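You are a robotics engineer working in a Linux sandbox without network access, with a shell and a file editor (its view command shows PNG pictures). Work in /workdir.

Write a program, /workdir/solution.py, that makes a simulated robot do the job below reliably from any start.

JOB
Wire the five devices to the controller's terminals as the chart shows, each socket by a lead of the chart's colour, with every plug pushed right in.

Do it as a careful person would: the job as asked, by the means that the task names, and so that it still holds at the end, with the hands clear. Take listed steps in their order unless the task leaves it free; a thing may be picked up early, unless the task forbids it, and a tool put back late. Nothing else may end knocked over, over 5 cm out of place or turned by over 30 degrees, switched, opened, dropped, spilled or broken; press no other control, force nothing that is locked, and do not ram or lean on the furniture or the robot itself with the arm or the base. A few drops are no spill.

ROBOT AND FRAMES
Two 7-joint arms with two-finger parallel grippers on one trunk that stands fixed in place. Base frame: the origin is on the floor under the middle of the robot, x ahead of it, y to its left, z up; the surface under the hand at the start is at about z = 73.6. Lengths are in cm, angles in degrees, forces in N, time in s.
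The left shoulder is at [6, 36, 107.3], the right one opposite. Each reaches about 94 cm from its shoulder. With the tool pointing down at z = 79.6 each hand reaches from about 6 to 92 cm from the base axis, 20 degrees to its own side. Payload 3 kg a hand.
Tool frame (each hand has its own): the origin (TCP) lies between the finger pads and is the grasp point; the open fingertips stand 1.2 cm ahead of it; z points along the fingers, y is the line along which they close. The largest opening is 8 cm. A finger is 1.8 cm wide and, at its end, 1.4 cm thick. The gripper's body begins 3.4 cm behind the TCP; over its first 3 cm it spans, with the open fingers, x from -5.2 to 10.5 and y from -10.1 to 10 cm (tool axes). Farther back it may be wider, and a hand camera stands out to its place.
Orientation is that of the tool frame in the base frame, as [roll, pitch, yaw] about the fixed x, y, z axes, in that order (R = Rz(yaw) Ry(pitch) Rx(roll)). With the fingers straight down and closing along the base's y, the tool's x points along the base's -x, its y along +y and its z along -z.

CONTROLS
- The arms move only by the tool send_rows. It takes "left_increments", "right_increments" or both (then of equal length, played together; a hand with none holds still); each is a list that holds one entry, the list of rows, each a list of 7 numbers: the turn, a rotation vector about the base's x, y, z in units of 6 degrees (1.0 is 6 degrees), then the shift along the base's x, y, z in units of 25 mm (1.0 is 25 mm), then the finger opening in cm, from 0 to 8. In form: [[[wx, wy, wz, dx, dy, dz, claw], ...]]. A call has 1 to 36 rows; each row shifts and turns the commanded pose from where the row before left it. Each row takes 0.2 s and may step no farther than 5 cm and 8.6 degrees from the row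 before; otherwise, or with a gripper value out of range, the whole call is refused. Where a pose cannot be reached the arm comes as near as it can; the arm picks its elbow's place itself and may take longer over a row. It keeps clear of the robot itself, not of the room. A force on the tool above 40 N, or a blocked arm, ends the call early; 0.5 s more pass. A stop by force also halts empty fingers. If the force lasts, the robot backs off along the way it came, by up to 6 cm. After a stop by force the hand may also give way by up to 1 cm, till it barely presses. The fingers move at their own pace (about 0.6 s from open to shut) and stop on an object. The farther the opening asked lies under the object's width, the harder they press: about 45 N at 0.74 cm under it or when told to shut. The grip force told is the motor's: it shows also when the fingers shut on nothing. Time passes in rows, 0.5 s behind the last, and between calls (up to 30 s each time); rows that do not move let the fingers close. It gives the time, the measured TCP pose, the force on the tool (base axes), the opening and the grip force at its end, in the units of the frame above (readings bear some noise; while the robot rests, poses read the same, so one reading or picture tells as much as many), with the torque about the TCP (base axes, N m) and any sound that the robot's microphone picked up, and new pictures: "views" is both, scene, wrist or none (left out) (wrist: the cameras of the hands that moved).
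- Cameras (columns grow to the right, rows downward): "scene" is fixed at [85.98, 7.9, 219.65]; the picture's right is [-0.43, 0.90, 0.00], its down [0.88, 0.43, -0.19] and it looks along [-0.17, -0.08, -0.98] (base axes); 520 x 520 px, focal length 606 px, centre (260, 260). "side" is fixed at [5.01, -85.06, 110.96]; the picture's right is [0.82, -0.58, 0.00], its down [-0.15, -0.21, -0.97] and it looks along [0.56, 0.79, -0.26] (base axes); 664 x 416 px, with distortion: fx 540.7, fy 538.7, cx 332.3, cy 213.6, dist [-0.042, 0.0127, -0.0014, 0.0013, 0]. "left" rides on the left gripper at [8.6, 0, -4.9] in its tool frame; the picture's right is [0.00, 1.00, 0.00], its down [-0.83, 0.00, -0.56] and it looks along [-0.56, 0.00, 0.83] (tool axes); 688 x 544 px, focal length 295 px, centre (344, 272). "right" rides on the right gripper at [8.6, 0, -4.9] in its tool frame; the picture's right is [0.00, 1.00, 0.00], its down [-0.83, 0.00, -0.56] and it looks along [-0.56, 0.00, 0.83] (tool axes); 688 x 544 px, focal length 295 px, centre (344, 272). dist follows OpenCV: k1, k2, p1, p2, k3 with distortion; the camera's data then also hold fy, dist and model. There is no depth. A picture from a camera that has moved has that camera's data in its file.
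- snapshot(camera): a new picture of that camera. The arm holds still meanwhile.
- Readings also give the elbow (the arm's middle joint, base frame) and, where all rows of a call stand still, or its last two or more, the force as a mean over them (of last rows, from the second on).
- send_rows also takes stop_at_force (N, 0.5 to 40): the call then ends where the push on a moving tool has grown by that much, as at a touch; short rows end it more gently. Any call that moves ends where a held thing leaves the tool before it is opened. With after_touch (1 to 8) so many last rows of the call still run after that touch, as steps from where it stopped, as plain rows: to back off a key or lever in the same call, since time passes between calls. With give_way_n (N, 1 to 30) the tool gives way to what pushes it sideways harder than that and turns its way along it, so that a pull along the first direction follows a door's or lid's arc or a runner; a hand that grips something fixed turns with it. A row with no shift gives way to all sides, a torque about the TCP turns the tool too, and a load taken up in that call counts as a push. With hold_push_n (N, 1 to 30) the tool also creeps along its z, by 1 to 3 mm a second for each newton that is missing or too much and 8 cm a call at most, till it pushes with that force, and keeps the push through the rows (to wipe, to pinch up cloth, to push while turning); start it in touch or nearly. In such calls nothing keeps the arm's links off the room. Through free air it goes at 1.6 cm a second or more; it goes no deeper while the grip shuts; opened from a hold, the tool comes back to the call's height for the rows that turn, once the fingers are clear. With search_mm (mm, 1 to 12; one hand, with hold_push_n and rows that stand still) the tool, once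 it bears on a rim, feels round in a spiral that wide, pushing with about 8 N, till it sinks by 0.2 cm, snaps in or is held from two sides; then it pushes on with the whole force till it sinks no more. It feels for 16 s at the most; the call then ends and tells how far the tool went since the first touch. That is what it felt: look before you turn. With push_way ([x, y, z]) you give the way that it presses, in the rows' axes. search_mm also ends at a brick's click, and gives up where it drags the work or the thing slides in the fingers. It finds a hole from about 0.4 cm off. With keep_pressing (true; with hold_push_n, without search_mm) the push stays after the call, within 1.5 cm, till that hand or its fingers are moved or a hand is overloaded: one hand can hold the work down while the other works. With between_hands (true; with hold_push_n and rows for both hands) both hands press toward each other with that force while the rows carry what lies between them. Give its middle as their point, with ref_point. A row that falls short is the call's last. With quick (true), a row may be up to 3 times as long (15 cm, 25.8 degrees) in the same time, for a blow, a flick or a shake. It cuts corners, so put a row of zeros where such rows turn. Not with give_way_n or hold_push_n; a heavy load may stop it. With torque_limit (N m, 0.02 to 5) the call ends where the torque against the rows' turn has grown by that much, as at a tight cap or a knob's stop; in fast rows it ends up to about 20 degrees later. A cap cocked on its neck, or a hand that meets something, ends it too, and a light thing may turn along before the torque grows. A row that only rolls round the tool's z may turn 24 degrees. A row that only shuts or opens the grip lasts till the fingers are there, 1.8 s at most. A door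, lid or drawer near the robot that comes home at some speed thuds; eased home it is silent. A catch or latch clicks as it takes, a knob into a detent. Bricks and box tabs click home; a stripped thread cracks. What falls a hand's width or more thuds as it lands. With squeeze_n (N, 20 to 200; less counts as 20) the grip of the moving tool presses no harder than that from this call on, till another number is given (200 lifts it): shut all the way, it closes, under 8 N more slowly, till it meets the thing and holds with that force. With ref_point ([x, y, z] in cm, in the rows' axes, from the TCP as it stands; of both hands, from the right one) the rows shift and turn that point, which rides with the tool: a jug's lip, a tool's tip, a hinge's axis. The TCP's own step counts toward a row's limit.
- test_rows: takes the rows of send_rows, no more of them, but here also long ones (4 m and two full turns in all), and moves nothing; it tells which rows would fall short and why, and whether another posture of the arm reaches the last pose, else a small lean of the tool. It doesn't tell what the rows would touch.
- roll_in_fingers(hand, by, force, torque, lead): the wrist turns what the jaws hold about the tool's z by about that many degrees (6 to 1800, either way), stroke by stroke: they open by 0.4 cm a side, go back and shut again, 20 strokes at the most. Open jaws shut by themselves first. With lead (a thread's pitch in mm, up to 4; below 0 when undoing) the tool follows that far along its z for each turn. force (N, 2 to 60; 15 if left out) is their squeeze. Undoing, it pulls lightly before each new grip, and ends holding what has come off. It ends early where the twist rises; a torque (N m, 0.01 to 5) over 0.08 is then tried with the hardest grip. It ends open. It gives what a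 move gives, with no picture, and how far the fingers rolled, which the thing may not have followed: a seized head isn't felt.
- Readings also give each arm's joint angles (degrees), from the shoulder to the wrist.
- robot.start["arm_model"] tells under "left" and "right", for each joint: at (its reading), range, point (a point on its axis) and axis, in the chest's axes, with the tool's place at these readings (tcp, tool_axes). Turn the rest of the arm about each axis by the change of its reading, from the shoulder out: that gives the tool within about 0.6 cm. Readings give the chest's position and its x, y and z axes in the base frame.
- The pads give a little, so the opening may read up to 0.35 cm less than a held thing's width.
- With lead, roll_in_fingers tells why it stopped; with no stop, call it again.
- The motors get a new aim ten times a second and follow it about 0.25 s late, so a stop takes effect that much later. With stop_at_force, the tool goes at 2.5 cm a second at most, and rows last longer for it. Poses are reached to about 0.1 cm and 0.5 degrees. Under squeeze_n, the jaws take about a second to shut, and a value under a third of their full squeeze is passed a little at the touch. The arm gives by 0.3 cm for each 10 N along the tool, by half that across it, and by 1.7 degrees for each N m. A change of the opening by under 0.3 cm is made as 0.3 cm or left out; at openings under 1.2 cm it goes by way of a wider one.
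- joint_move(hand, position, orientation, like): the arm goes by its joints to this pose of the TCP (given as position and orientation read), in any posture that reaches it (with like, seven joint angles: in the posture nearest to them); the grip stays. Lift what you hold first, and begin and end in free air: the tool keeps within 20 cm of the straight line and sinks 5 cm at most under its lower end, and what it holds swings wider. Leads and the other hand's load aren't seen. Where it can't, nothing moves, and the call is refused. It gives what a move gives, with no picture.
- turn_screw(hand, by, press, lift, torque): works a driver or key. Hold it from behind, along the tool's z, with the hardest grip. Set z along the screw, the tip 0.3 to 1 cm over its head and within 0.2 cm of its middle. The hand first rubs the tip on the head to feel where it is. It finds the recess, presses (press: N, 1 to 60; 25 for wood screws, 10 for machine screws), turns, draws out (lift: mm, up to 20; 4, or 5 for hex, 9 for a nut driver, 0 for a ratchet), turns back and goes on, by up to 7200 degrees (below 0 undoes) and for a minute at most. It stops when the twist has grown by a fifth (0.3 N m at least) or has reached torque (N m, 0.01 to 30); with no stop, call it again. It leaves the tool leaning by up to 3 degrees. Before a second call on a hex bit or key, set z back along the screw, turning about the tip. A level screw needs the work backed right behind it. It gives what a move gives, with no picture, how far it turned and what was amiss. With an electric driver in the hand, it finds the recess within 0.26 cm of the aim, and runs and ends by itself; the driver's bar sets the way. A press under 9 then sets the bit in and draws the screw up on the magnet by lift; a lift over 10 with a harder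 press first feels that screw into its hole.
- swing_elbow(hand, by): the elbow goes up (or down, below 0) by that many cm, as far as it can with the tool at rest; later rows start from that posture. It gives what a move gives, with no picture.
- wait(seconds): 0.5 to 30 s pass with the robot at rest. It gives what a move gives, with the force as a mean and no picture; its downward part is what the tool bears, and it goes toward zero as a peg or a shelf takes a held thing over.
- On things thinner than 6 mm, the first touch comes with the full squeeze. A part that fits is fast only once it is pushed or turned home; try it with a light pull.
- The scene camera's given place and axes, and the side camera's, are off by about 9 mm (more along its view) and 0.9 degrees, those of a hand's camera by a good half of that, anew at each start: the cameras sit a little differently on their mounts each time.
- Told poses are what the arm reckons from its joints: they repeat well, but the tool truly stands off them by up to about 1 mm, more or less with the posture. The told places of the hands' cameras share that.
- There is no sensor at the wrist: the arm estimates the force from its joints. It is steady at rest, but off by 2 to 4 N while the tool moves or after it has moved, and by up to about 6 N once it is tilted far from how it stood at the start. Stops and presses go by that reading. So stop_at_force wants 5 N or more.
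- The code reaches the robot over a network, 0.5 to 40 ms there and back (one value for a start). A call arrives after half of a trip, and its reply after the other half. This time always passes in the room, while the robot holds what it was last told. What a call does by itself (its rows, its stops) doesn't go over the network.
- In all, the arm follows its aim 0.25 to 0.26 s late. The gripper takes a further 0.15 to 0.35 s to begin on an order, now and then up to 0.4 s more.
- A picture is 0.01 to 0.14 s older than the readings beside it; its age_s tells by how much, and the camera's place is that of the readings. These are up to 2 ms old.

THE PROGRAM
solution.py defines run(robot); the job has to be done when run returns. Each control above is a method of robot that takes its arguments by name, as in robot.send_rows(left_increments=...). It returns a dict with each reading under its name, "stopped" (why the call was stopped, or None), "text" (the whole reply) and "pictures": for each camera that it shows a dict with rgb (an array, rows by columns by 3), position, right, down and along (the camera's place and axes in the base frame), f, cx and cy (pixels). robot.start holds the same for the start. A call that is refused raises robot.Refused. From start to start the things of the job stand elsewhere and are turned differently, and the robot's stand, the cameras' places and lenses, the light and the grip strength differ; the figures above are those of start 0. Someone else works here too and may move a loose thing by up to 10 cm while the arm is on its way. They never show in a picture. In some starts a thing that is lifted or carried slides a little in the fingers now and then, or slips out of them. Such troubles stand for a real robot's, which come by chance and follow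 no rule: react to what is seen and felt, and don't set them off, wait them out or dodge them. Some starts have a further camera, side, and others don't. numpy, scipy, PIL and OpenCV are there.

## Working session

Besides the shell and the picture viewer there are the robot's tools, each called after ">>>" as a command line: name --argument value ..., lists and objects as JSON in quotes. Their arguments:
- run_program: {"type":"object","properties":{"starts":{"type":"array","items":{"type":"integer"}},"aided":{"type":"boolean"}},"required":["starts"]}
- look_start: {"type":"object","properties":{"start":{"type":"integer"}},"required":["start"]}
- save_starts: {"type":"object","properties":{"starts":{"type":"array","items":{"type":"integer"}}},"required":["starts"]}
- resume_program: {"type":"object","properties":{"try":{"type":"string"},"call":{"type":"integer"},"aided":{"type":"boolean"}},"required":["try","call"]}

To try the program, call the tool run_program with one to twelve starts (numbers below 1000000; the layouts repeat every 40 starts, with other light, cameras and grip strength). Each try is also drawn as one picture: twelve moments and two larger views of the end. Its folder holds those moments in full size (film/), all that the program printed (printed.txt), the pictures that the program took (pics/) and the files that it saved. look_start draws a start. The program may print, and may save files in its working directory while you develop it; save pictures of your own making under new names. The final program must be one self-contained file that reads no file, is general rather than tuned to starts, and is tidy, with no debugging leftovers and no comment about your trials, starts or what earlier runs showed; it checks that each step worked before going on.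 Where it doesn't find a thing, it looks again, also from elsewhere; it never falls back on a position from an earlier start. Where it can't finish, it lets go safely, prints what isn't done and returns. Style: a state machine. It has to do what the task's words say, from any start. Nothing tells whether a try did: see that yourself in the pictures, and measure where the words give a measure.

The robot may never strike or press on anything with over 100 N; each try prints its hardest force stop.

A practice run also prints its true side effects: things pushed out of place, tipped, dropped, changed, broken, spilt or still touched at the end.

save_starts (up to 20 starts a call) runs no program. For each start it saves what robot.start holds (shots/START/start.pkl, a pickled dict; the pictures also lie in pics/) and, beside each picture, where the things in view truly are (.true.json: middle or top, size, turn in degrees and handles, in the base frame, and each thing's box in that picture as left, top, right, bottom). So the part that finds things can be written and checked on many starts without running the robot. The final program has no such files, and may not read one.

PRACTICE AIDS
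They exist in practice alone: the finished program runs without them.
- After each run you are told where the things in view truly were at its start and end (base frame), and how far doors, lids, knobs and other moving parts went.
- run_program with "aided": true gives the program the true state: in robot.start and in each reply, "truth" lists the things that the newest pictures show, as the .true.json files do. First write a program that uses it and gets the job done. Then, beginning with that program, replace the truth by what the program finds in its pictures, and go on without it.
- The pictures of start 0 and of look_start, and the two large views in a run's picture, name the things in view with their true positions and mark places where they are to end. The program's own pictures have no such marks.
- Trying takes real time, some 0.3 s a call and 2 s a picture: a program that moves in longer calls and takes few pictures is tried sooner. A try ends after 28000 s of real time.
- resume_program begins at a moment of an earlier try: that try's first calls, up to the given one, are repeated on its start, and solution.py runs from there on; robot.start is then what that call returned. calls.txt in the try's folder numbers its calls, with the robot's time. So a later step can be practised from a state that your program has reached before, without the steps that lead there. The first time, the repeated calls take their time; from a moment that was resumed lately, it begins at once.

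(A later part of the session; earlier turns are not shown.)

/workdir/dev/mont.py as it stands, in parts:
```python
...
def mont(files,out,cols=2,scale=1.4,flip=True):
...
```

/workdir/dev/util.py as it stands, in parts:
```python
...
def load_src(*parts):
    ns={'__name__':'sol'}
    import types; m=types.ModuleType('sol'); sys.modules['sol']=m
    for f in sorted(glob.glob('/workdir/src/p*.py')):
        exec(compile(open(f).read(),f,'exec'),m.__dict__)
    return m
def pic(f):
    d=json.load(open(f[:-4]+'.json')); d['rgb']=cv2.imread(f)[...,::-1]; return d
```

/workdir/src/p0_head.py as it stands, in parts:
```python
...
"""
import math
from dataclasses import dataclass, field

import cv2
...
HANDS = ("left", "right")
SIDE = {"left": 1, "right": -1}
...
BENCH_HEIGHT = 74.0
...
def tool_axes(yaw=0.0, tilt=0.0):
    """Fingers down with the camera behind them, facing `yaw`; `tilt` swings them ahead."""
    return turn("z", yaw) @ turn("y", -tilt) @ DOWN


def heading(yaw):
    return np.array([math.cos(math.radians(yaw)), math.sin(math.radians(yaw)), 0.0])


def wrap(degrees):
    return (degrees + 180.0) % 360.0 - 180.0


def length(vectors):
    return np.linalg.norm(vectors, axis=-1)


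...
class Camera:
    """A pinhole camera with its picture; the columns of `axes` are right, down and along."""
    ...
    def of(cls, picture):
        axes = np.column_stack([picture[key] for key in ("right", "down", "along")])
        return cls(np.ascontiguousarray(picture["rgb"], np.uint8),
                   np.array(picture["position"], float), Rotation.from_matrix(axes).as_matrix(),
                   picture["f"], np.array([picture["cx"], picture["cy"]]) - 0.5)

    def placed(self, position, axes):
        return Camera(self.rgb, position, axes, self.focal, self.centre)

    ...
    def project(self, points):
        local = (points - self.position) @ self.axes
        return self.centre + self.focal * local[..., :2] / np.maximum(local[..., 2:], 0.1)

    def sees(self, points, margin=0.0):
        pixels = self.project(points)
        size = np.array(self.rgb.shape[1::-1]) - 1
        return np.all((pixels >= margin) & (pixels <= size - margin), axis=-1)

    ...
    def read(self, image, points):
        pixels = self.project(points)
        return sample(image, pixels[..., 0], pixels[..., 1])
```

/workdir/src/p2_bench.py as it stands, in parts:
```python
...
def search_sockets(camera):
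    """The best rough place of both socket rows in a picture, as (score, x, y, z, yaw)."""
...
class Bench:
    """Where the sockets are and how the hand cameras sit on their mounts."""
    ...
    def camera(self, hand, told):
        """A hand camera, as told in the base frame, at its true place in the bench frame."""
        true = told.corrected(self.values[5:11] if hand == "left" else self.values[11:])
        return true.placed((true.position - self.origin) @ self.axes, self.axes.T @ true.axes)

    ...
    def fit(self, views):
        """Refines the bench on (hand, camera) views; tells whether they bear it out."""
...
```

```bash
cd /workdir && cat src/p2_bench.py src/p3_leads.py && cat dev/base0.py dev/util.py dev/mont.py
```

```text
# ---------------------------------------------------------------- the bench

def ring_template(row, size):
    """A socket's ring, light on dark, at `size` pixels to the nominal cm."""
    half = round(1.1 * size)
    radius = np.hypot(*np.mgrid[-half:half + 1, -half:half + 1])

    def disc(edge):
        return np.clip(edge * size - radius + 0.5, 0, 1)

    ring = disc(RING_RADII[1]) - disc(RING_RADII[0])
    if row == TERMINAL_ROW:
        ring += 0.7 * disc(HOLE_RADIUS)
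    return cv2.GaussianBlur(ring.astype(np.float32), (0, 0), 0.07 * size)


def ring_images(rgb):
    """One grey picture for each row of sockets, in which that row's rings are light."""
    darkest = np.log(rgb.min(axis=2).astype(np.float32) + 25)
    return darkest, -darkest


def upright_grid(centre, yaw, half_width, half_height, size):
    across = np.arange(-round(half_width * size), round(half_width * size) + 1) / size
    upward = np.arange(-round(half_height * size), round(half_height * size) + 1) / size
    return centre + across[None, :, None] * heading(yaw + 90) + upward[:, None, None] * UP


def match_rings(camera, image, template, grid):
    """How ring-like the picture is at the grid's inner points, and those points."""
    scores = cv2.matchTemplate(camera.read(image, grid), template, cv2.TM_CCOEFF_NORMED)
    half = len(template) // 2
    return scores, grid[half:-half, half:-half]


def peak_offset(before, peak, after):
    return 0.5 * (before - after) / min(before - 2 * peak + after, -1e-9)


def search_sockets(camera):
    """The best rough place of both socket rows in a picture, as (score, x, y, z, yaw)."""
    size = 20 / PITCH
    images = ring_images(camera.rgb)
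    templates = [ring_template(row, size) for row in (DEVICE_ROW, TERMINAL_ROW)]
    best = (-1.0, 0.0, 0.0, 0.0, 0.0)
    for yaw in np.arange(-21.0, 21.1, 3.5):
        for distance in 12.0 * 1.05 ** np.arange(34):
            middle = np.append((camera.position + distance * heading(yaw))[:2], BENCH_HEIGHT)
            total = 0.0
            for row in (TERMINAL_ROW, DEVICE_ROW):
                centre = middle + ROW_DEPTH[row] * heading(yaw) + ROW_HEIGHT[row] * UP
                grid = upright_grid(centre, yaw, 50.0, 4.0, size)
                scores, points = match_rings(camera, images[row], templates[row], grid)
                total = total + cv2.dilate(np.clip(scores, 0.35, 0.8), np.ones((5, 7)))
            span = total.shape[1] - 180
            comb = sum(total[:, 20 * k:20 * k + span] for k in range(10)) / 20
            comb = cv2.blur(comb, (5, 3))
            i, j = np.unravel_index(comb.argmax(), comb.shape)
            place = points[i, j + 90] - ROW_HEIGHT[DEVICE_ROW] * UP
            best = max(best, (float(comb[i, j]), *place, yaw))
    return best


class Bench:
    """Where the sockets are and how the hand cameras sit on their mounts."""

    def __init__(self, x=0.0, y=0.0, z=0.0, yaw=0.0):
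        self.values = np.concatenate([[x, y, z, yaw, 1.0], np.zeros(12)])
        self.sightings = []

    @property
    def origin(self):
        return self.values[:3]

    @property
    def axes(self):
        return turn("z", self.values[3])

    @property
    def scale(self):
        return self.values[4]

    def socket(self, row, index):
        return self.scale * np.array([ROW_DEPTH[row], (4.5 - index) * PITCH, ROW_HEIGHT[row]])

    def camera(self, hand, told):
        """A hand camera, as told in the base frame, at its true place in the bench frame."""
        true = told.corrected(self.values[5:11] if hand == "left" else self.values[11:])
        return true.placed((true.position - self.origin) @ self.axes, self.axes.T @ true.axes)

    def find_ring(self, camera, images, row, index, reach):
        """The point of the socket's face at which its ring is seen, or None."""
        expected = self.socket(row, index)
        if not camera.sees(expected, 14):
            return None
        size = 20.0
        half = 1.1 * self.scale + reach
        scores, points = match_rings(camera, images[row], ring_template(row, size * self.scale),
                                     upright_grid(expected, 0.0, half, half, size))
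        i, j = np.unravel_index(scores.argmax(), scores.shape)
        if scores[i, j] < 0.7 or i in (0, len(scores) - 1) or j in (0, len(scores) - 1):
            return None
        return points[i, j] + np.array([0.0, peak_offset(*scores[i, j - 1:j + 2]),
                                        peak_offset(*scores[i - 1:i + 2, j])]) / size

    def sight(self, views, reach):
        self.sightings = []
        for hand, told in views:
            camera, images = self.camera(hand, told), ring_images(told.rgb)
            found = {(row, index): self.find_ring(camera, images, row, index, reach)
                     for row in (DEVICE_ROW, TERMINAL_ROW) for index in range(10)}
            sockets = [socket for socket, point in found.items() if point is not None]
            if len(sockets) >= 3:
                pixels = camera.project(np.array([found[socket] for socket in sockets]))
                self.sightings.append((hand, told, sockets, pixels))

    def misses(self):
        """How far, in pixels, each ring was seen from where it is reckoned to be."""
        return np.concatenate([
            self.camera(hand, told).project(np.array([self.socket(*s) for s in sockets])) - pixels
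            for hand, told, sockets, pixels in self.sightings])

    def adjust(self):
        """Fits the bench's place and scale and both camera mounts to the rings seen."""
        usual = np.concatenate([[BENCH_HEIGHT, 0.0, 1.0], np.zeros(12)])
        spread = np.array([1.0, 30.0, 0.03] + ([0.4] * 3 + [0.5] * 3) * 2)

        def errors(values):
            self.values = values
            return np.concatenate([self.misses().ravel() / 0.6, (values[2:] - usual) / spread])

        self.values = least_squares(errors, self.values, loss="soft_l1", x_scale="jac").x

    def count_from_the_left(self):
        """Shifts the rows by whole sockets until the terminals' colours are in their order."""
        circle = np.array([[0.0, math.cos(a), math.sin(a)] for a in np.arange(12) * math.pi / 6])
        seen = []
        for hand, told, sockets, _ in self.sightings:
            camera = self.camera(hand, told)
            for index in (index for row, index in sockets if row == TERMINAL_ROW):
                ring, face = (np.log(camera.read(camera.rgb, self.socket(TERMINAL_ROW, index)
                                                 + radius * circle) + 10.0) for radius in (0.8, 1.4))
                seen.append((index, nearest_colour(np.median(ring, 0) - np.median(face, 0))))
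        shift = max(range(-6, 7), key=lambda by: sum(
            0 <= index + by < 10 and TERMINAL_COLOURS[index + by] == colour
            for index, colour in seen) - 0.1 * abs(by))
        self.values[:3] += shift * PITCH * self.scale * self.axes[:, 1]

    def fit(self, views):
        """Refines the bench on (hand, camera) views; tells whether they bear it out."""
        for reach in (1.4, 1.0, 0.5):
            self.sight(views, reach)
            if not self.sightings:
                return False
            self.adjust()
            if reach > 1.0:
                self.count_from_the_left()
        sockets = {socket for _, _, seen, _ in self.sightings for socket in seen}
        return len(sockets) >= 14 and np.median(length(self.misses())) < 1.0


HUES = np.array([0.0, 48.0, 135.0, 215.0])
def chroma(logs):
    red, green, blue = np.moveaxis(logs, -1, 0)
    return np.stack([red - (green + blue) / 2, 0.866 * (green - blue)], axis=-1)
def nearest_colour(logs):
    c = chroma(logs)
    return int(np.abs(wrap(math.degrees(math.atan2(c[1], c[0])) - HUES)).argmin())
import time, pickle, math
import numpy as np, cv2
from scipy.spatial.transform import Rotation as Rot

def rot(axis, deg):
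    return Rot.from_euler(axis, deg, degrees=True).as_matrix()
DOWN = np.diag([-1., 1., -1.])
def tool(yaw=0, tilt=0):
    return rot('z', yaw) @ rot('y', -tilt) @ DOWN

class Rig:
    def __init__(s, robot):
        s.r = robot; s.last = robot.start; s.n = 0
        s.claw = {h: robot.start[h + '_width'] for h in ('left', 'right')}
    def pose(s, h):
        return np.array(s.last[h + '_position']), Rot.from_euler('xyz', s.last[h + '_orientation'], degrees=True).as_matrix()
    def rows(s, h, rows, **k):
        t = time.time()
        s.last = s.r.send_rows(**{h + '_increments': [rows]}, **k)
        L = s.last; s.claw[h] = rows[-1][6]
        print('rows', h, len(rows), 'real %.1f' % (time.time() - t), 'clock', L['clock'], L[h + '_position'], L[h + '_orientation'], 'F', L[h + '_force'], 'w', L[h + '_width'], L[h + '_finger_force'], L['stopped'])
        return L
    def go(s, h, p=None, R=None, claw=None, step=4., turn=8., n=None, **k):
        p0, R0 = s.pose(h)
        p = p0 if p is None else np.array(p, float); R = R0 if R is None else R
        if claw is not None: s.claw[h] = claw
        w = np.degrees(Rot.from_matrix(R @ R0.T).as_rotvec()); d = p - p0
        n = n or max(1, math.ceil(np.linalg.norm(d) / step), math.ceil(np.linalg.norm(w) / turn))
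        row = [*map(float, w / n / 6), *map(float, d / n / 2.5), s.claw[h]]
        return s.rows(h, [row] * n, **k)
    def snap(s, cam, tag=''):
        t = time.time()
        r = s.r.snapshot(camera=cam)
        s.n += 1
        d = dict(r); d['state'] = {k: v for k, v in s.last.items() if k != 'pictures'}
        pickle.dump(d, open('s%03d_%s%s.pkl' % (s.n, cam, tag), 'wb'))
        print('snap', s.n, cam, 'real %.1f' % (time.time() - t))
        return r
    def go2(s, tl, tr, **k):
        plan = {}; n = 1
        for h, (p, R) in (('left', tl), ('right', tr)):
            p0, R0 = s.pose(h)
            w = np.degrees(Rot.from_matrix(R @ R0.T).as_rotvec()); d = np.array(p) - p0
            plan[h] = w, d; n = max(n, math.ceil(np.linalg.norm(d) / 4.5), math.ceil(np.linalg.norm(w) / 8))
        s.last = s.r.send_rows(**{h + '_increments': [[[*map(float, w / n / 6), *map(float, d / n / 2.5), s.claw[h]]] * n + [[0] * 6 + [s.claw[h]]] * 2] for h, (w, d) in plan.items()}, **k)
        L = s.last
        print(L['clock'], L['left_position'], L['left_orientation'], L['right_position'], L['right_orientation'], L['stopped'], [l for l in L['text'].split('\n') if not l.startswith(('left_','right_','chest','clock','left joints','right joints'))])
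import json,glob,cv2,numpy as np,sys,os
sys.path.insert(0,'/workdir/dev')
from mont import mont
def load_src(*parts):
    ns={'__name__':'sol'}
    import types; m=types.ModuleType('sol'); sys.modules['sol']=m
    for f in sorted(glob.glob('/workdir/src/p*.py')):
        exec(compile(open(f).read(),f,'exec'),m.__dict__)
    return m
def pic(f):
    d=json.load(open(f[:-4]+'.json')); d['rgb']=cv2.imread(f)[...,::-1]; return d
import sys,cv2,numpy as np
def mont(files,out,cols=2,scale=1.4,flip=True):
    ims=[]
    for f in files:
        a=cv2.imread(f) if isinstance(f,str) else f
        if flip and isinstance(f,str) and ('left' in f or 'right' in f): a=a[::-1,::-1]
        a=cv2.resize(np.ascontiguousarray(a),None,fx=scale,fy=scale,interpolation=cv2.INTER_CUBIC if scale>1 else cv2.INTER_AREA)
        if isinstance(f,str): cv2.putText(a,f.split('/')[-1],(5,20),0,0.6,(255,0,255),2)
        ims.append(a)
    H=max(i.shape[0] for i in ims);W=max(i.shape[1] for i in ims)
    rows=-(-len(ims)//cols)
    o=np.zeros((rows*H,cols*W,3),np.uint8)
    for k,i in enumerate(ims): o[k//cols*H:k//cols*H+i.shape[0],k%cols*W:k%cols*W+i.shape[1]]=i
    cv2.imwrite(out,o)
if __name__=='__main__':
    mont(sys.argv[4:],sys.argv[1],int(sys.argv[2]),float(sys.argv[3]))
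```

View /workdir/start0/pics/000_scene.png

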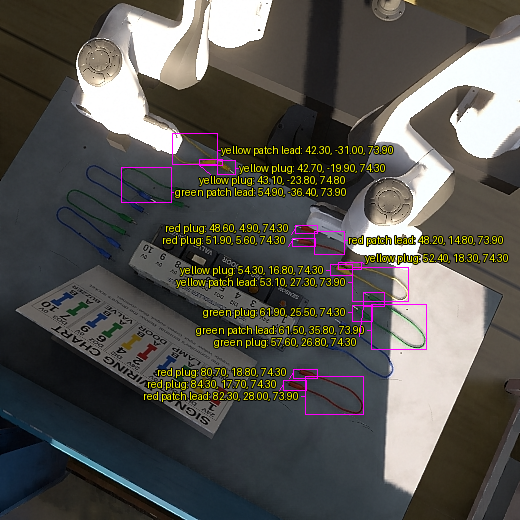

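```bash
cd /workdir && ls runs/007_start1/pics runs/006_start0/pics && python3 dev/mont.py tmp/a.png 2 1.3 $(ls runs/007_start1/pics/*left.png | tail -4) && cat dev/t_bench.py dev/t_col.py dev/t_chart.py
```

```text
runs/006_start0/pics:
000_left.json
000_left.png
000_right.json
000_right.png
000_scene.json
000_scene.png
000_side.json
000_side.png
009_left.json
009_left.png
011_left.json
011_left.png
014_left.json
014_left.png
020_left.json
020_left.png
024_left.json
024_left.png
029_left.json
029_left.png
034_left.json
034_left.png
039_left.json
039_left.png
043_left.json
043_left.png
048_left.json
048_left.png
053_left.json
053_left.png
058_left.json
058_left.png

runs/007_start1/pics:
000_left.json
000_left.png
000_right.json
000_right.png
000_scene.json
000_scene.png
000_side.json
000_side.png
001_left.json
001_left.png
001_right.json
001_right.png
002_left.json
002_left.png
002_right.json
002_right.png
003_left.json
003_left.png
003_right.json
003_right.png
005_left.json
005_left.png
005_right.json
005_right.png
006_left.json
006_left.png
006_right.json
006_right.png
from util import *
import time
S=load_src()
for d in sorted(glob.glob('runs/007*')):
    st=int(d.split('start')[1])
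    fs={h:sorted(glob.glob(f'{d}/pics/*_{h}.png'))[1:] for h in S.HANDS}
    if not fs['left']: continue
    V=lambda ks:[(h,S.Camera.of(pic(fs[h][k]))) for h in S.HANDS for k in ks]
    t=time.time()
    r=[S.search_sockets(c) for h,c in V([1])]
    t1=time.time()-t
    b=S.Bench(*max(r)[1:]); ok=b.fit(V([1])); v1=b.values[:5].copy()
    ok2=b.fit(V([0,1,2,3]))
    T=json.load(open(f'shots/{st}/pics/000_scene.true.json'))['things']
    print(st,np.round(r,2).tolist(),'%.1f'%t1,ok,v1.round(2),ok2,b.values[:5].round(3),len(b.misses()),np.median(S.length(b.misses())).round(2),T[1]['size'],T[1]['foot_top_z'],'%.1f'%(time.time()-t))
    print('    ',b.values[5:].round(2))
from util import *
import pickle
S=load_src()
data=[]
for d in sorted(glob.glob('runs/007*')):
    fs={h:sorted(glob.glob(f'{d}/pics/*_{h}.png'))[1:] for h in S.HANDS}
    if not fs['left']: continue
    V=lambda ks:[(h,S.Camera.of(pic(fs[h][k]))) for h in S.HANDS for k in ks]
    b=S.Bench(*max(S.search_sockets(c) for h,c in V([1]))[1:]); b.fit(V([1])); b.fit(V([0,1,2,3]))
    data.append((d,b.values,fs))
pickle.dump(data,open('tmp/d007.pkl','wb'))
ims=[];hs=[]
for d,v,fs in data:
    b=S.Bench(); b.values=v
    for h in S.HANDS:
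        c=b.camera(h,S.Camera.of(pic(fs[h][3])))
        px=np.stack(np.mgrid[:544,:688][::-1],-1); P=c.at_height(px,0)
        m=(P[...,0]>-21)&(P[...,0]<25)&(np.abs(P[...,1])<50)&~((np.abs(P[...,1])<27)&(P[...,0]>-1))&(px[...,1]<340)
        L=np.log(cv2.GaussianBlur(c.rgb.astype('f'),(0,0),.7)+10); w=np.median(L[m],0); C=S.chroma(L-w)
        H=np.histogram2d(-C[m][:,1],C[m][:,0],160,[[-2,2],[-2,2]])[0]
        H=cv2.resize(cv2.applyColorMap(np.clip(np.log1p(H)*50,0,255).astype('u1'),cv2.COLORMAP_INFERNO),(320,320))
        cv2.circle(H,(160,160),int(.3*80),(0,255,0));cv2.circle(H,(160,160),80,(0,255,0))
        cv2.putText(H,d[9:]+h+str(np.exp(w).astype(int)-10),(3,15),0,.5,(255,255,255)); hs.append(H)
mont(hs,'tmp/a.png',6,1)
from util import *
import pickle
from scipy import ndimage
S=load_src()
data=pickle.load(open('tmp/d007.pkl','rb'))
d,v,fs=[x for x in data if x[0].endswith('start0')][0]
b=S.Bench(); b.values=v
cs=[b.camera(h,S.Camera.of(pic(fs[h][k]))) for h in S.HANDS for k in (0,2)]
ims=[]
for c in cs:
    u,w=c.project(np.array([20,-8,14.])).astype(int)
    u0=int(np.clip(u-160,0,688-320)); v0=int(np.clip(w-120,0,544-240)); print(u0,v0)
    ims.append(c.rgb[v0:v0+240,u0:u0+320,::-1])
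mont(ims,'tmp/a.png',2,3)
c=b.camera('left',S.Camera.of(pic('runs/003_start0/pics/016_left.png')))
P=(np.array([51.9,5.6,74.25])-b.origin)@b.axes; dr=S.heading(-78.7-v[3]); r=P-c.position; n=np.cross(r,dr); n/=S.length(n)
print(np.degrees(np.arccos(r@dr/S.length(r))), b.scale)
A,B=np.meshgrid(np.arange(-4,4,.008),np.arange(-1.2,1.2,.008))
o=np.ascontiguousarray(c.read(c.rgb,P+b.scale*(A[...,None]*dr+B[...,None]*n))[...,::-1])
cv2.imwrite('tmp/b.png',cv2.convertScaleAbs(o,alpha=1.6))
```

View /workdir/tmp/a.png

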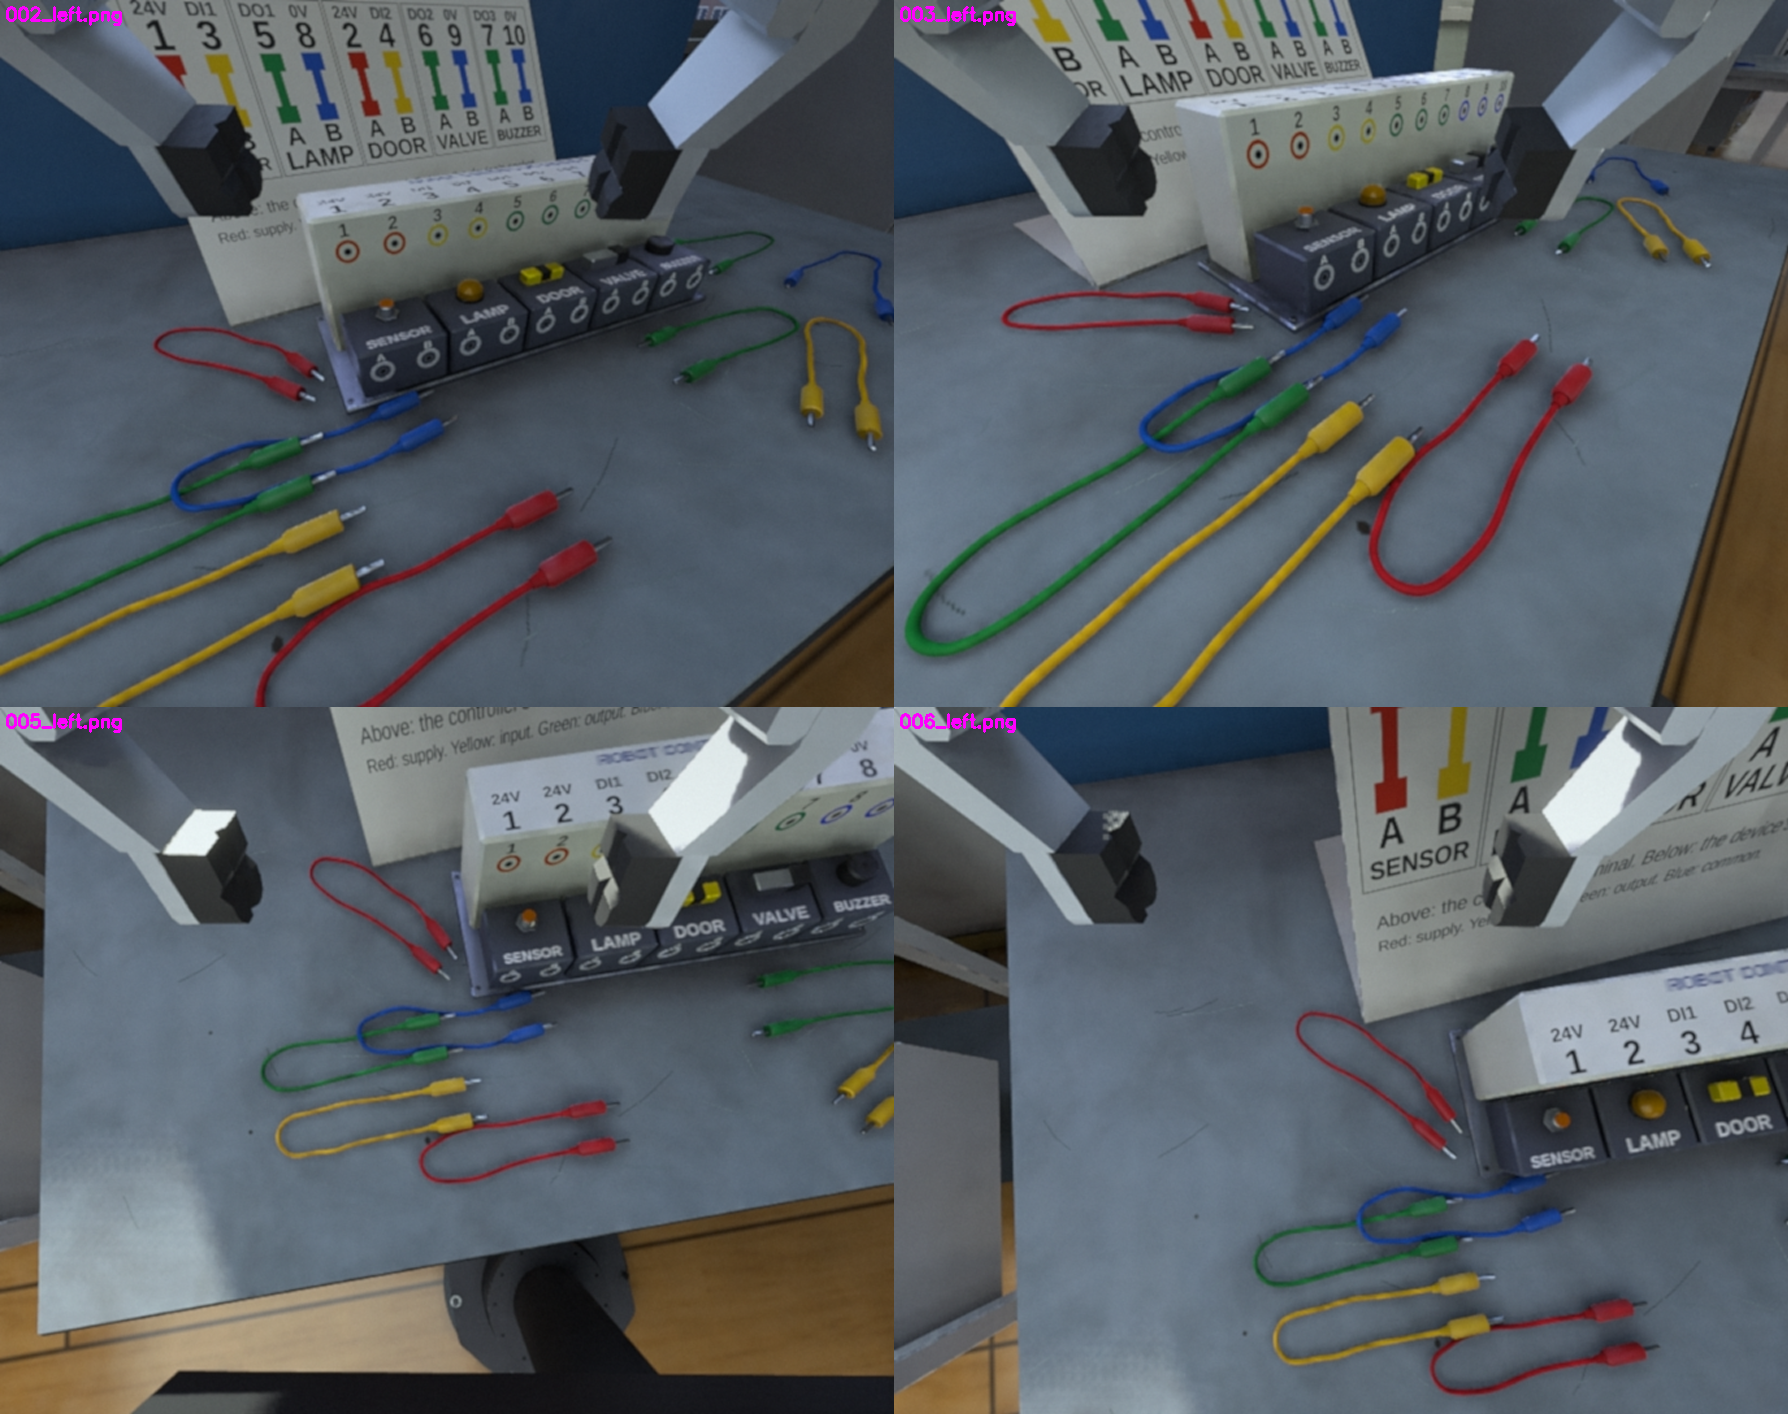

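```bash
cd /workdir && cat > dev/t_ortho.py <<'E'
from util import *
import pickle
S=load_src()
data=pickle.load(open('tmp/d007.pkl','rb'))
ims=[]
X,Y=np.meshgrid(np.arange(50,-35,-.25),np.arange(75,-75,-.25),indexing='ij')
P=np.stack([X,Y,0*X],-1)
for d,v,fs in data:
    b=S.Bench(); b.values=v
    o=np.zeros(X.shape+(3,),'u1'); best=np.full(X.shape,1e9)
    for h in S.HANDS:
        for k in (3,4):
            c=b.camera(h,S.Camera.of(pic(fs[h][k])))
            px=c.project(P); dist=S.length(P-c.position)+100*(px[...,1]>360); dist[~c.sees(P)]=1e10
            m=dist<best; o[m]=c.read(c.rgb,P)[m]; best=np.minimum(best,dist)
    o=np.ascontiguousarray(o[...,::-1])
    for x in range(-30,50,10):
        for y in range(-70,75,10): cv2.circle(o,(int((75-y)*4),int((50-x)*4)),2 if x and y else 3,(255,0,255),-1 if not(x and y) else 1)
    cv2.putText(o,d[9:]+str(v[:5].round(2)),(3,15),0,.5,(255,255,255)); ims.append(o)
mont(ims,'tmp/a.png',3,1.1)
E
python3 dev/t_ortho.py
```

```text
(no output)
```

View /workdir/tmp/a.png

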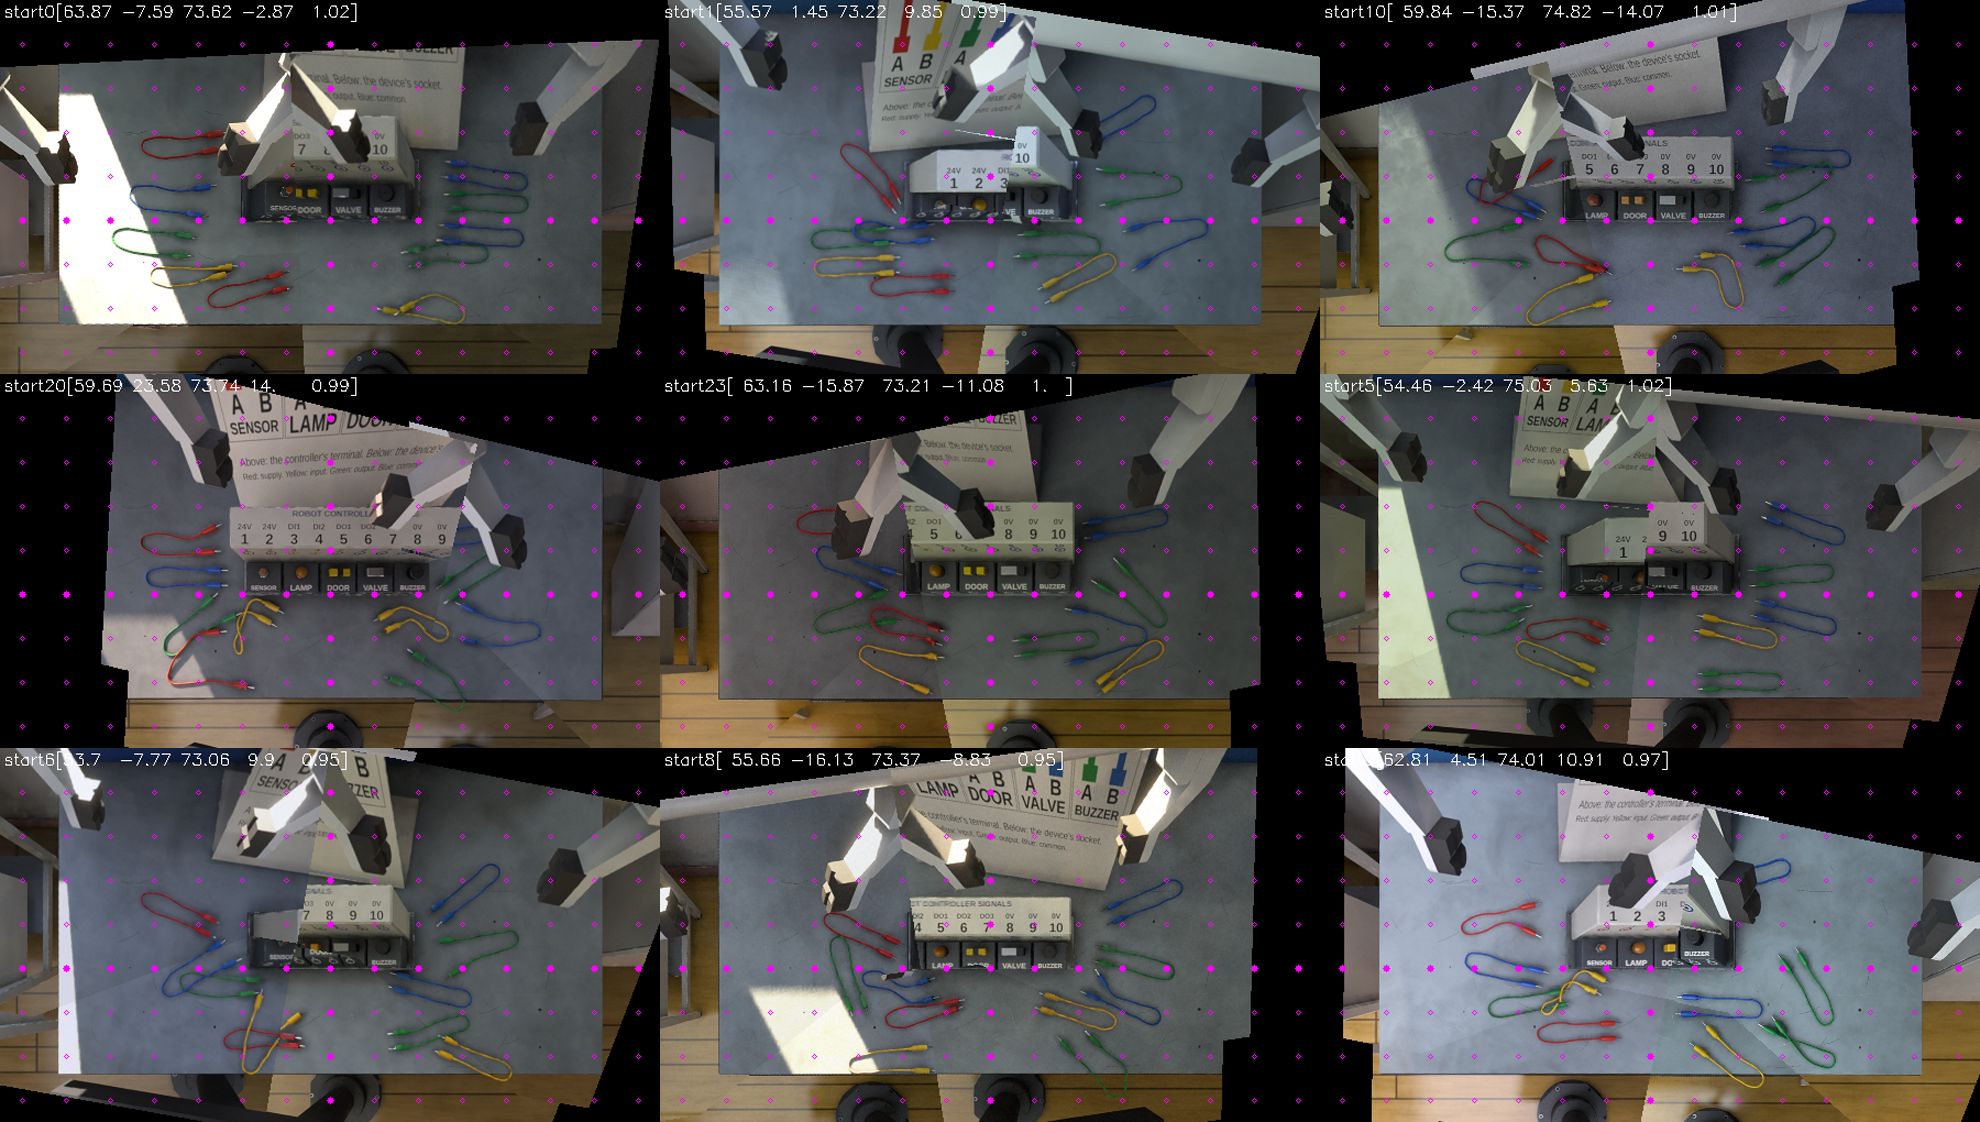

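```bash
cd /workdir && cat > dev/t_chart.py <<'E'
from util import *
import pickle
from scipy.optimize import minimize
S=load_src()
data=pickle.load(open('tmp/d007.pkl','rb'))
d,v,fs=[x for x in data if x[0].endswith('start0')][0]
b=S.Bench(); b.values=v
cs=[b.camera(h,S.Camera.of(pic(fs[h][k]))) for k in (0,1) for h in S.HANDS ]
T=(np.array([[99.5,5,102.2],[94.9,-40.1,102.1],[78.5,-38,74.9]])-b.origin)@b.axes; print(T)
def grid(p,A,B):
    x,y,yaw,lean=p
    return np.array([x,y,0])+A[...,None]*S.heading(yaw+90)+B[...,None]*(np.sin(np.radians(lean))*S.heading(yaw)+np.cos(np.radians(lean))*S.UP)
A,B=np.meshgrid(np.arange(22,-22,-.1),np.arange(32,15,-.1))
def cost(q,s):
    g=grid([q[0],-7.4,q[1],q[2]],A,B)
    a=[cv2.GaussianBlur(c.read(c.rgb,g).min(-1).astype('f'),(0,0),s).ravel() for c in cs[:2]]
    return -np.corrcoef(a)[0,1]
q=[16.5,-3,32]
for s in (8,3,1): r=minimize(cost,q,args=(s,),method='Nelder-Mead'); q=r.x; print(q,r.fun)
A,B=np.meshgrid(np.arange(25,-25,-.05),np.arange(36,0,-.05))
mont([np.ascontiguousarray(c.read(c.rgb,grid([q[0],-7.4,q[1],q[2]],A,B))[...,::-1]) for c in cs],'tmp/a.png',2,.8)
E
python3 dev/t_chart.py
```

```text
[[ 34.95726024  14.36025629  28.57928232]
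 [ 32.62472137 -30.91367951  28.47928232]
 [ 16.14004513 -29.63874842   1.27928232]]
[14.63206301 -3.02409119 36.35959169] -0.08055380589761811
[15.30921716 -3.08155725 33.42748289] -0.1756892110801032
[16.88765566 -3.0511233  29.7610278 ] -0.24111039036075047
```

View /workdir/tmp/a.png

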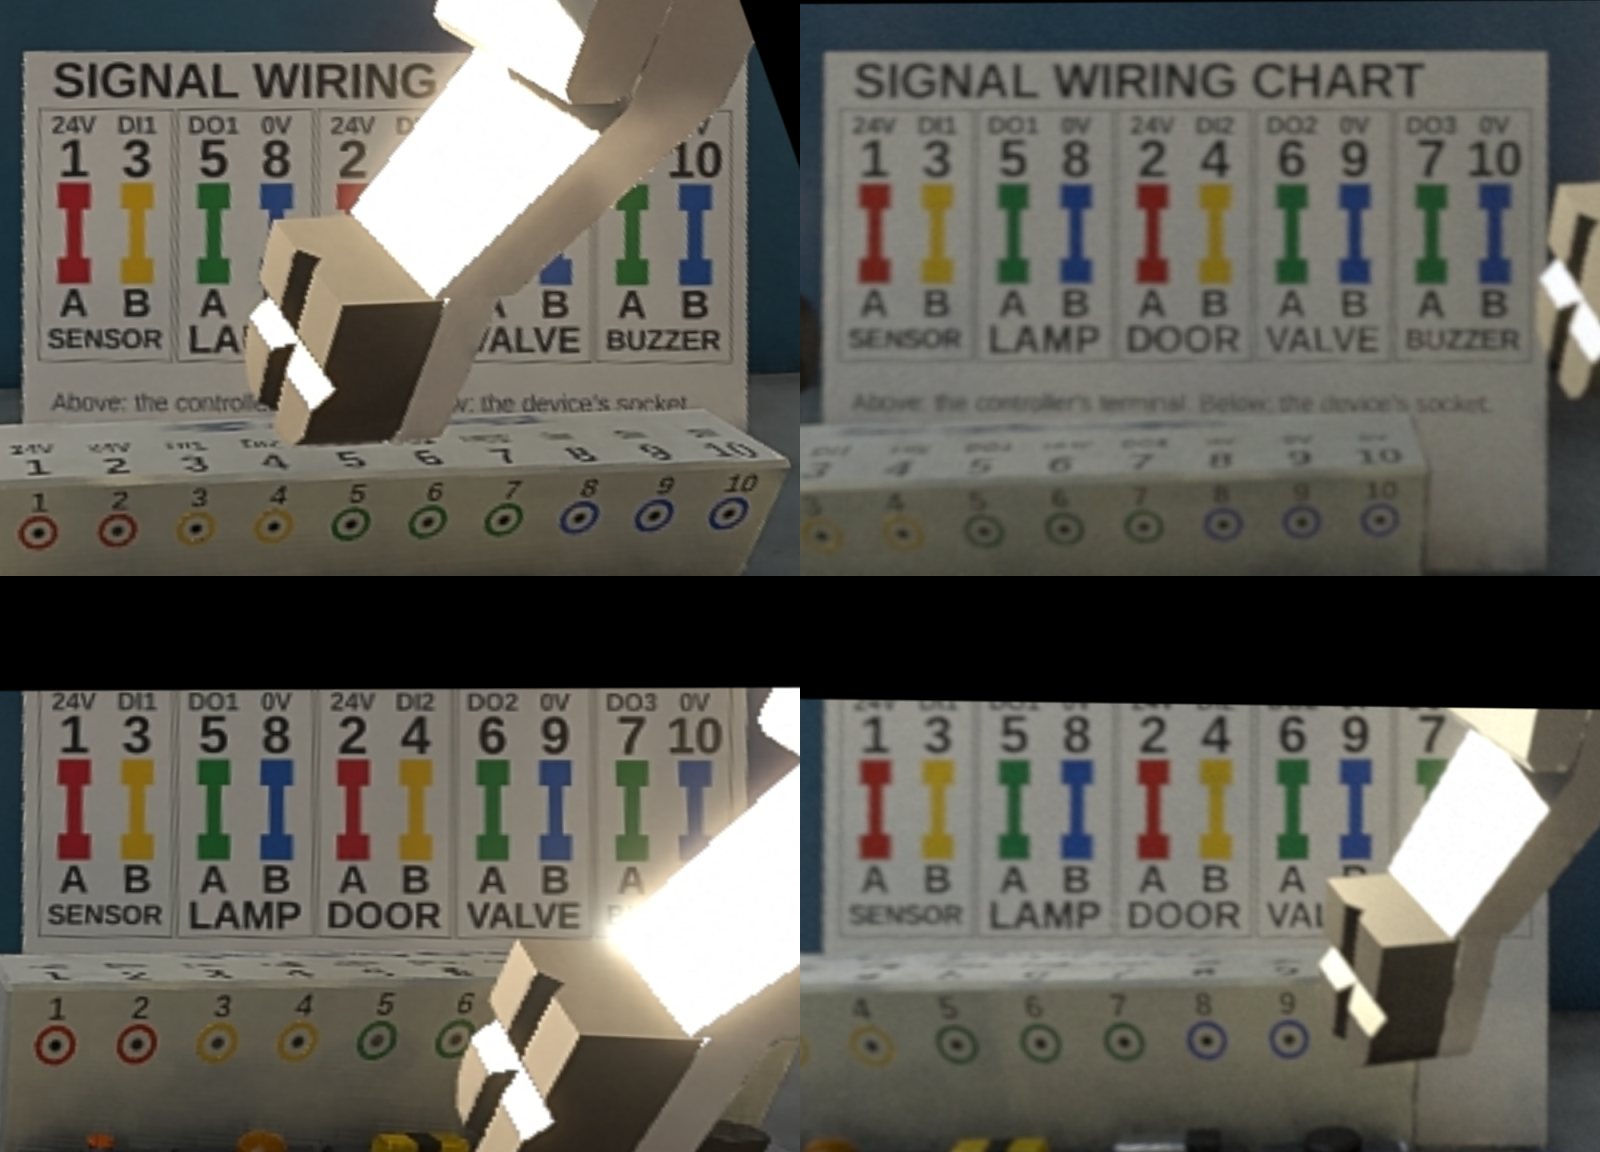

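```bash
cd /workdir && cat > src/p1_rig.py <<'E'


# ---------------------------------------------------------------- the arms

@dataclass
class Pose:
    """A pose of the tool; its yaw counts on beyond a half turn, as the wrist does."""
    place: np.ndarray
    yaw: float = 0.0
    tilt: float = 0.0

    def __post_init__(self):
        self.place = np.array(self.place, float)

    @property
    def axes(self):
        return tool_axes(self.yaw, self.tilt)

    def shifted(self, by):
        return Pose(self.place + by, self.yaw, self.tilt)

    def at_height(self, height):
        return Pose([*self.place[:2], height], self.yaw, self.tilt)

    def towards(self, other, share):
        return Pose(self.place + share * (other.place - self.place),
                    self.yaw + share * (other.yaw - self.yaw),
                    self.tilt + share * (other.tilt - self.tilt))


class Rig:
    """Moves the hands through poses of the bench frame and keeps the newest readings."""

    def __init__(self, robot, bench):
        self.robot, self.bench = robot, bench
        self.reply = robot.start
        self.sounds = set()
        self.opening = {hand: WIDE_OPEN for hand in HANDS}
        self.yaw = {hand: 0.0 for hand in HANDS}
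        self.aim = {hand: self.reading(hand) for hand in HANDS}

    def reading(self, hand):
        """The tool's measured place and axes in the base frame."""
        axes = Rotation.from_euler("xyz", self.reply[hand + "_orientation"], degrees=True)
        return np.array(self.reply[hand + "_position"], float), axes.as_matrix()

    def tool(self, hand):
        return self.bench.from_base(*self.reading(hand))

    def as_pose(self, hand, place, axes):
        yaw = math.degrees(math.atan2(-axes[0, 1], axes[1, 1]))
        tilt = math.degrees(math.atan2(-axes[2, 0], -axes[2, 2]))
        return Pose(place, self.yaw[hand] + wrap(yaw - self.yaw[hand]), tilt)

    def pose(self, hand):
        return self.as_pose(hand, *self.tool(hand))

    def width(self, hand):
        return self.reply[hand + "_width"]

    def steps(self, hand, path, speed):
        """The path from the commanded pose on, cut into one pose for each row."""
        poses = [self.as_pose(hand, *self.bench.from_base(*self.aim[hand]))]
        for goal in path:
            start = poses[-1]
            angle = math.hypot(goal.yaw - start.yaw, goal.tilt - start.tilt)
            count = math.ceil(max(length(goal.place - start.place) / (speed * ROW_TIME),
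                                  angle / ROW_TURN, 1))
            poses += [start.towards(goal, (k + 1) / count) for k in range(count)]
        return poses[1:]

    def rows(self, hand, poses):
        frames = [self.aim[hand]] + [self.bench.to_base(pose.place, pose.axes) for pose in poses]
        return [[*(Rotation.from_matrix(axes @ last_axes.T).as_rotvec(degrees=True) / 6).tolist(),
                 *((place - last_place) / 2.5).tolist(), self.opening[hand]]
                for (last_place, last_axes), (place, axes) in zip(frames, frames[1:])]

    def send(self, rows, **options):
        increments = {hand + "_increments": [rows[hand]] for hand in rows}
        self.reply = self.robot.send_rows(**increments, **options)
        for heard in re.findall(r"heard:(.*)", self.reply["text"]):
            self.sounds.update(re.findall(r"\w+", heard))
        for hand in HANDS:
            if self.reply["stopped"] or length(self.reading(hand)[0] - self.aim[hand][0]) > 1.0:
                self.aim[hand] = self.reading(hand)

    def move_both(self, paths, speed=FAST, settle=0, **options):
        """Takes each hand along its path; tells whether they all got to the end."""
        steps = {hand: self.steps(hand, path, speed) for hand, path in paths.items()}
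        count = max(map(len, steps.values())) + settle
        for first in range(0, count, ROWS_PER_CALL):
            rows = {}
            for hand, poses in steps.items():
                part = (poses + poses[-1:] * count)[first:min(first + ROWS_PER_CALL, count)]
                rows[hand] = self.rows(hand, part)
                self.aim[hand] = self.bench.to_base(part[-1].place, part[-1].axes)
                self.yaw[hand] = part[len(part) // 2].yaw
            self.send(rows, **options)
            self.yaw = {hand: self.pose(hand).yaw for hand in HANDS}
            if self.reply["stopped"]:
                return False
        return all(self.is_at(hand, path[-1]) for hand, path in paths.items())

    def move(self, hand, *path, **options):
        return self.move_both({hand: path}, **options)

    def is_at(self, hand, goal):
        pose = self.pose(hand)
        return length(pose.place - goal.place) < 0.6 and abs(pose.yaw - goal.yaw) < 4.0

    def stay(self, hand, count, **options):
        self.send({hand: [[0.0] * 6 + [self.opening[hand]]] * count}, **options)

    def grip(self, hand, opening):
        self.opening[hand] = float(opening)
        self.stay(hand, 2)

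    def can_reach(self, hand, *path):
        poses = self.steps(hand, path, FAST)
        stride = math.ceil(len(poses) / ROWS_PER_CALL)
        rows = self.rows(hand, poses[::-stride][::-1])
        try:
            reply = self.robot.test_rows(**{hand + "_increments": [rows]})
        except self.robot.Refused:
            return False
        return "every row is in reach" in reply["text"]

    def picture(self, hand):
        """A new picture with the camera's place as the robot tells it."""
        return Camera.of(self.robot.snapshot(camera=hand)["pictures"][hand])
E
python3 - <<'E'
import re
p='/workdir/src/p0_head.py'; s=open(p).read()
s=s.replace("import math\n","import math\nimport re\n")
s=s.replace("DOWN = np.diag","""# The robot.
ROW_TIME, ROW_TURN, ROWS_PER_CALL = 0.2, 7.5, 36
FAST, CARRYING, SLOW = 23.0, 14.0, 2.5
WIDE_OPEN = 8.0
CAMERA_ON_TOOL = np.array([8.6, 0.0, -4.9])

DOWN = np.diag""")
open(p,'w').write(s)
p='/workdir/src/p2_bench.py'; s=open(p).read()
s=s.replace('''    def __init__(self, x=0.0, y=0.0, z=0.0, yaw=0.0):
        self.values = np.concatenate([[x, y, z, yaw, 1.0], np.zeros(12)])''','''    def __init__(self):
        self.values = np.concatenate([[0.0, 0.0, BENCH_HEIGHT, 0.0, 1.0], np.zeros(12)])''')
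s=s.replace('''    def camera(self, hand, told):''','''    def from_base(self, place, axes):
        return (place - self.origin) @ self.axes, self.axes.T @ axes

    def to_base(self, place, axes):
        return self.origin + self.axes @ place, self.axes @ axes

    def camera(self, hand, told):''')
s=s.replace("true.placed((true.position - self.origin) @ self.axes, self.axes.T @ true.axes)","true.placed(*self.from_base(true.position, true.axes))")
s=s.replace("[0.4] * 3 + [0.5] * 3","[0.5] * 3 + [0.35] * 3")
open(p,'w').write(s)
E
cat > dev/x_survey.py <<'E'

import pickle
def look_pose(x,y,h,yaw=0):
    return Pose(np.array([x,y,h])-tool_axes(yaw,-21)@CAMERA_ON_TOOL,yaw,-21)
def run(robot):
    bench=Bench(); rig=Rig(robot,bench)
    def both(x,y,z,yaw,tilt,pic=True):
        ok=rig.move_both({h:[Pose([x,SIDE[h]*y,z],SIDE[h]*yaw,tilt)] for h in HANDS},settle=2 if pic else 0)
        print((x,y,z,yaw,tilt),ok,rig.reply['clock'],rig.reply['stopped'],[rig.reply[h+'_elbow'] for h in HANDS])
        return [(h,rig.picture(h)) for h in HANDS] if pic else []
    both(40,17,32,0,10,False)
    views=both(40,17,20,-15,15)
    bench.values[:4]=max(search_sockets(c) for h,c in views)[1:]
    if not bench.fit(views): print('no fit'); return
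    views+=both(-12,24,14,-40,15)
    views+=both(-7,14.5,13,10,20)
    both(-6,14,22,0,10,False)
    views+=both(4,14,24,0,-5)
    print(bench.fit(views),bench.values.round(2))
    pickle.dump(bench.values,open('bench.pkl','wb'))
    both(6,14,40,0,20)
    for x,y,h in ((14,32,40),(-9,22,30)):
        p=look_pose(x,y,h); both(*p.place,0,-21)
    for h in HANDS: rig.opening[h]=2.0
    both(-8,22,10,-90,0)
    both(-15,18,10,-60,0)
    both(-10,50,30,0,0,False)
    robot.snapshot(camera='scene')
    for x,y in ((-15,30),(-15,0),(25,28),(-15,-25)):
        print(x,y,[yaw for yaw in (-300,-280,-260,-240,-220,60,80,100,120,140) if rig.can_reach('left',Pose([x,y,20],yaw),Pose([x,y,1.3],yaw),Pose([x,y,33],yaw))])
    print(robot.test_rows(left_increments=[[[0,0,5,0,0,0,2]]*6])['text'])
    print(' '*3000)
E
cat src/p0_head.py src/p1_rig.py src/p2_bench.py src/p3_leads.py dev/x_survey.py > solution.py; python3 -c "import solution"
```

```text
(no output)
```

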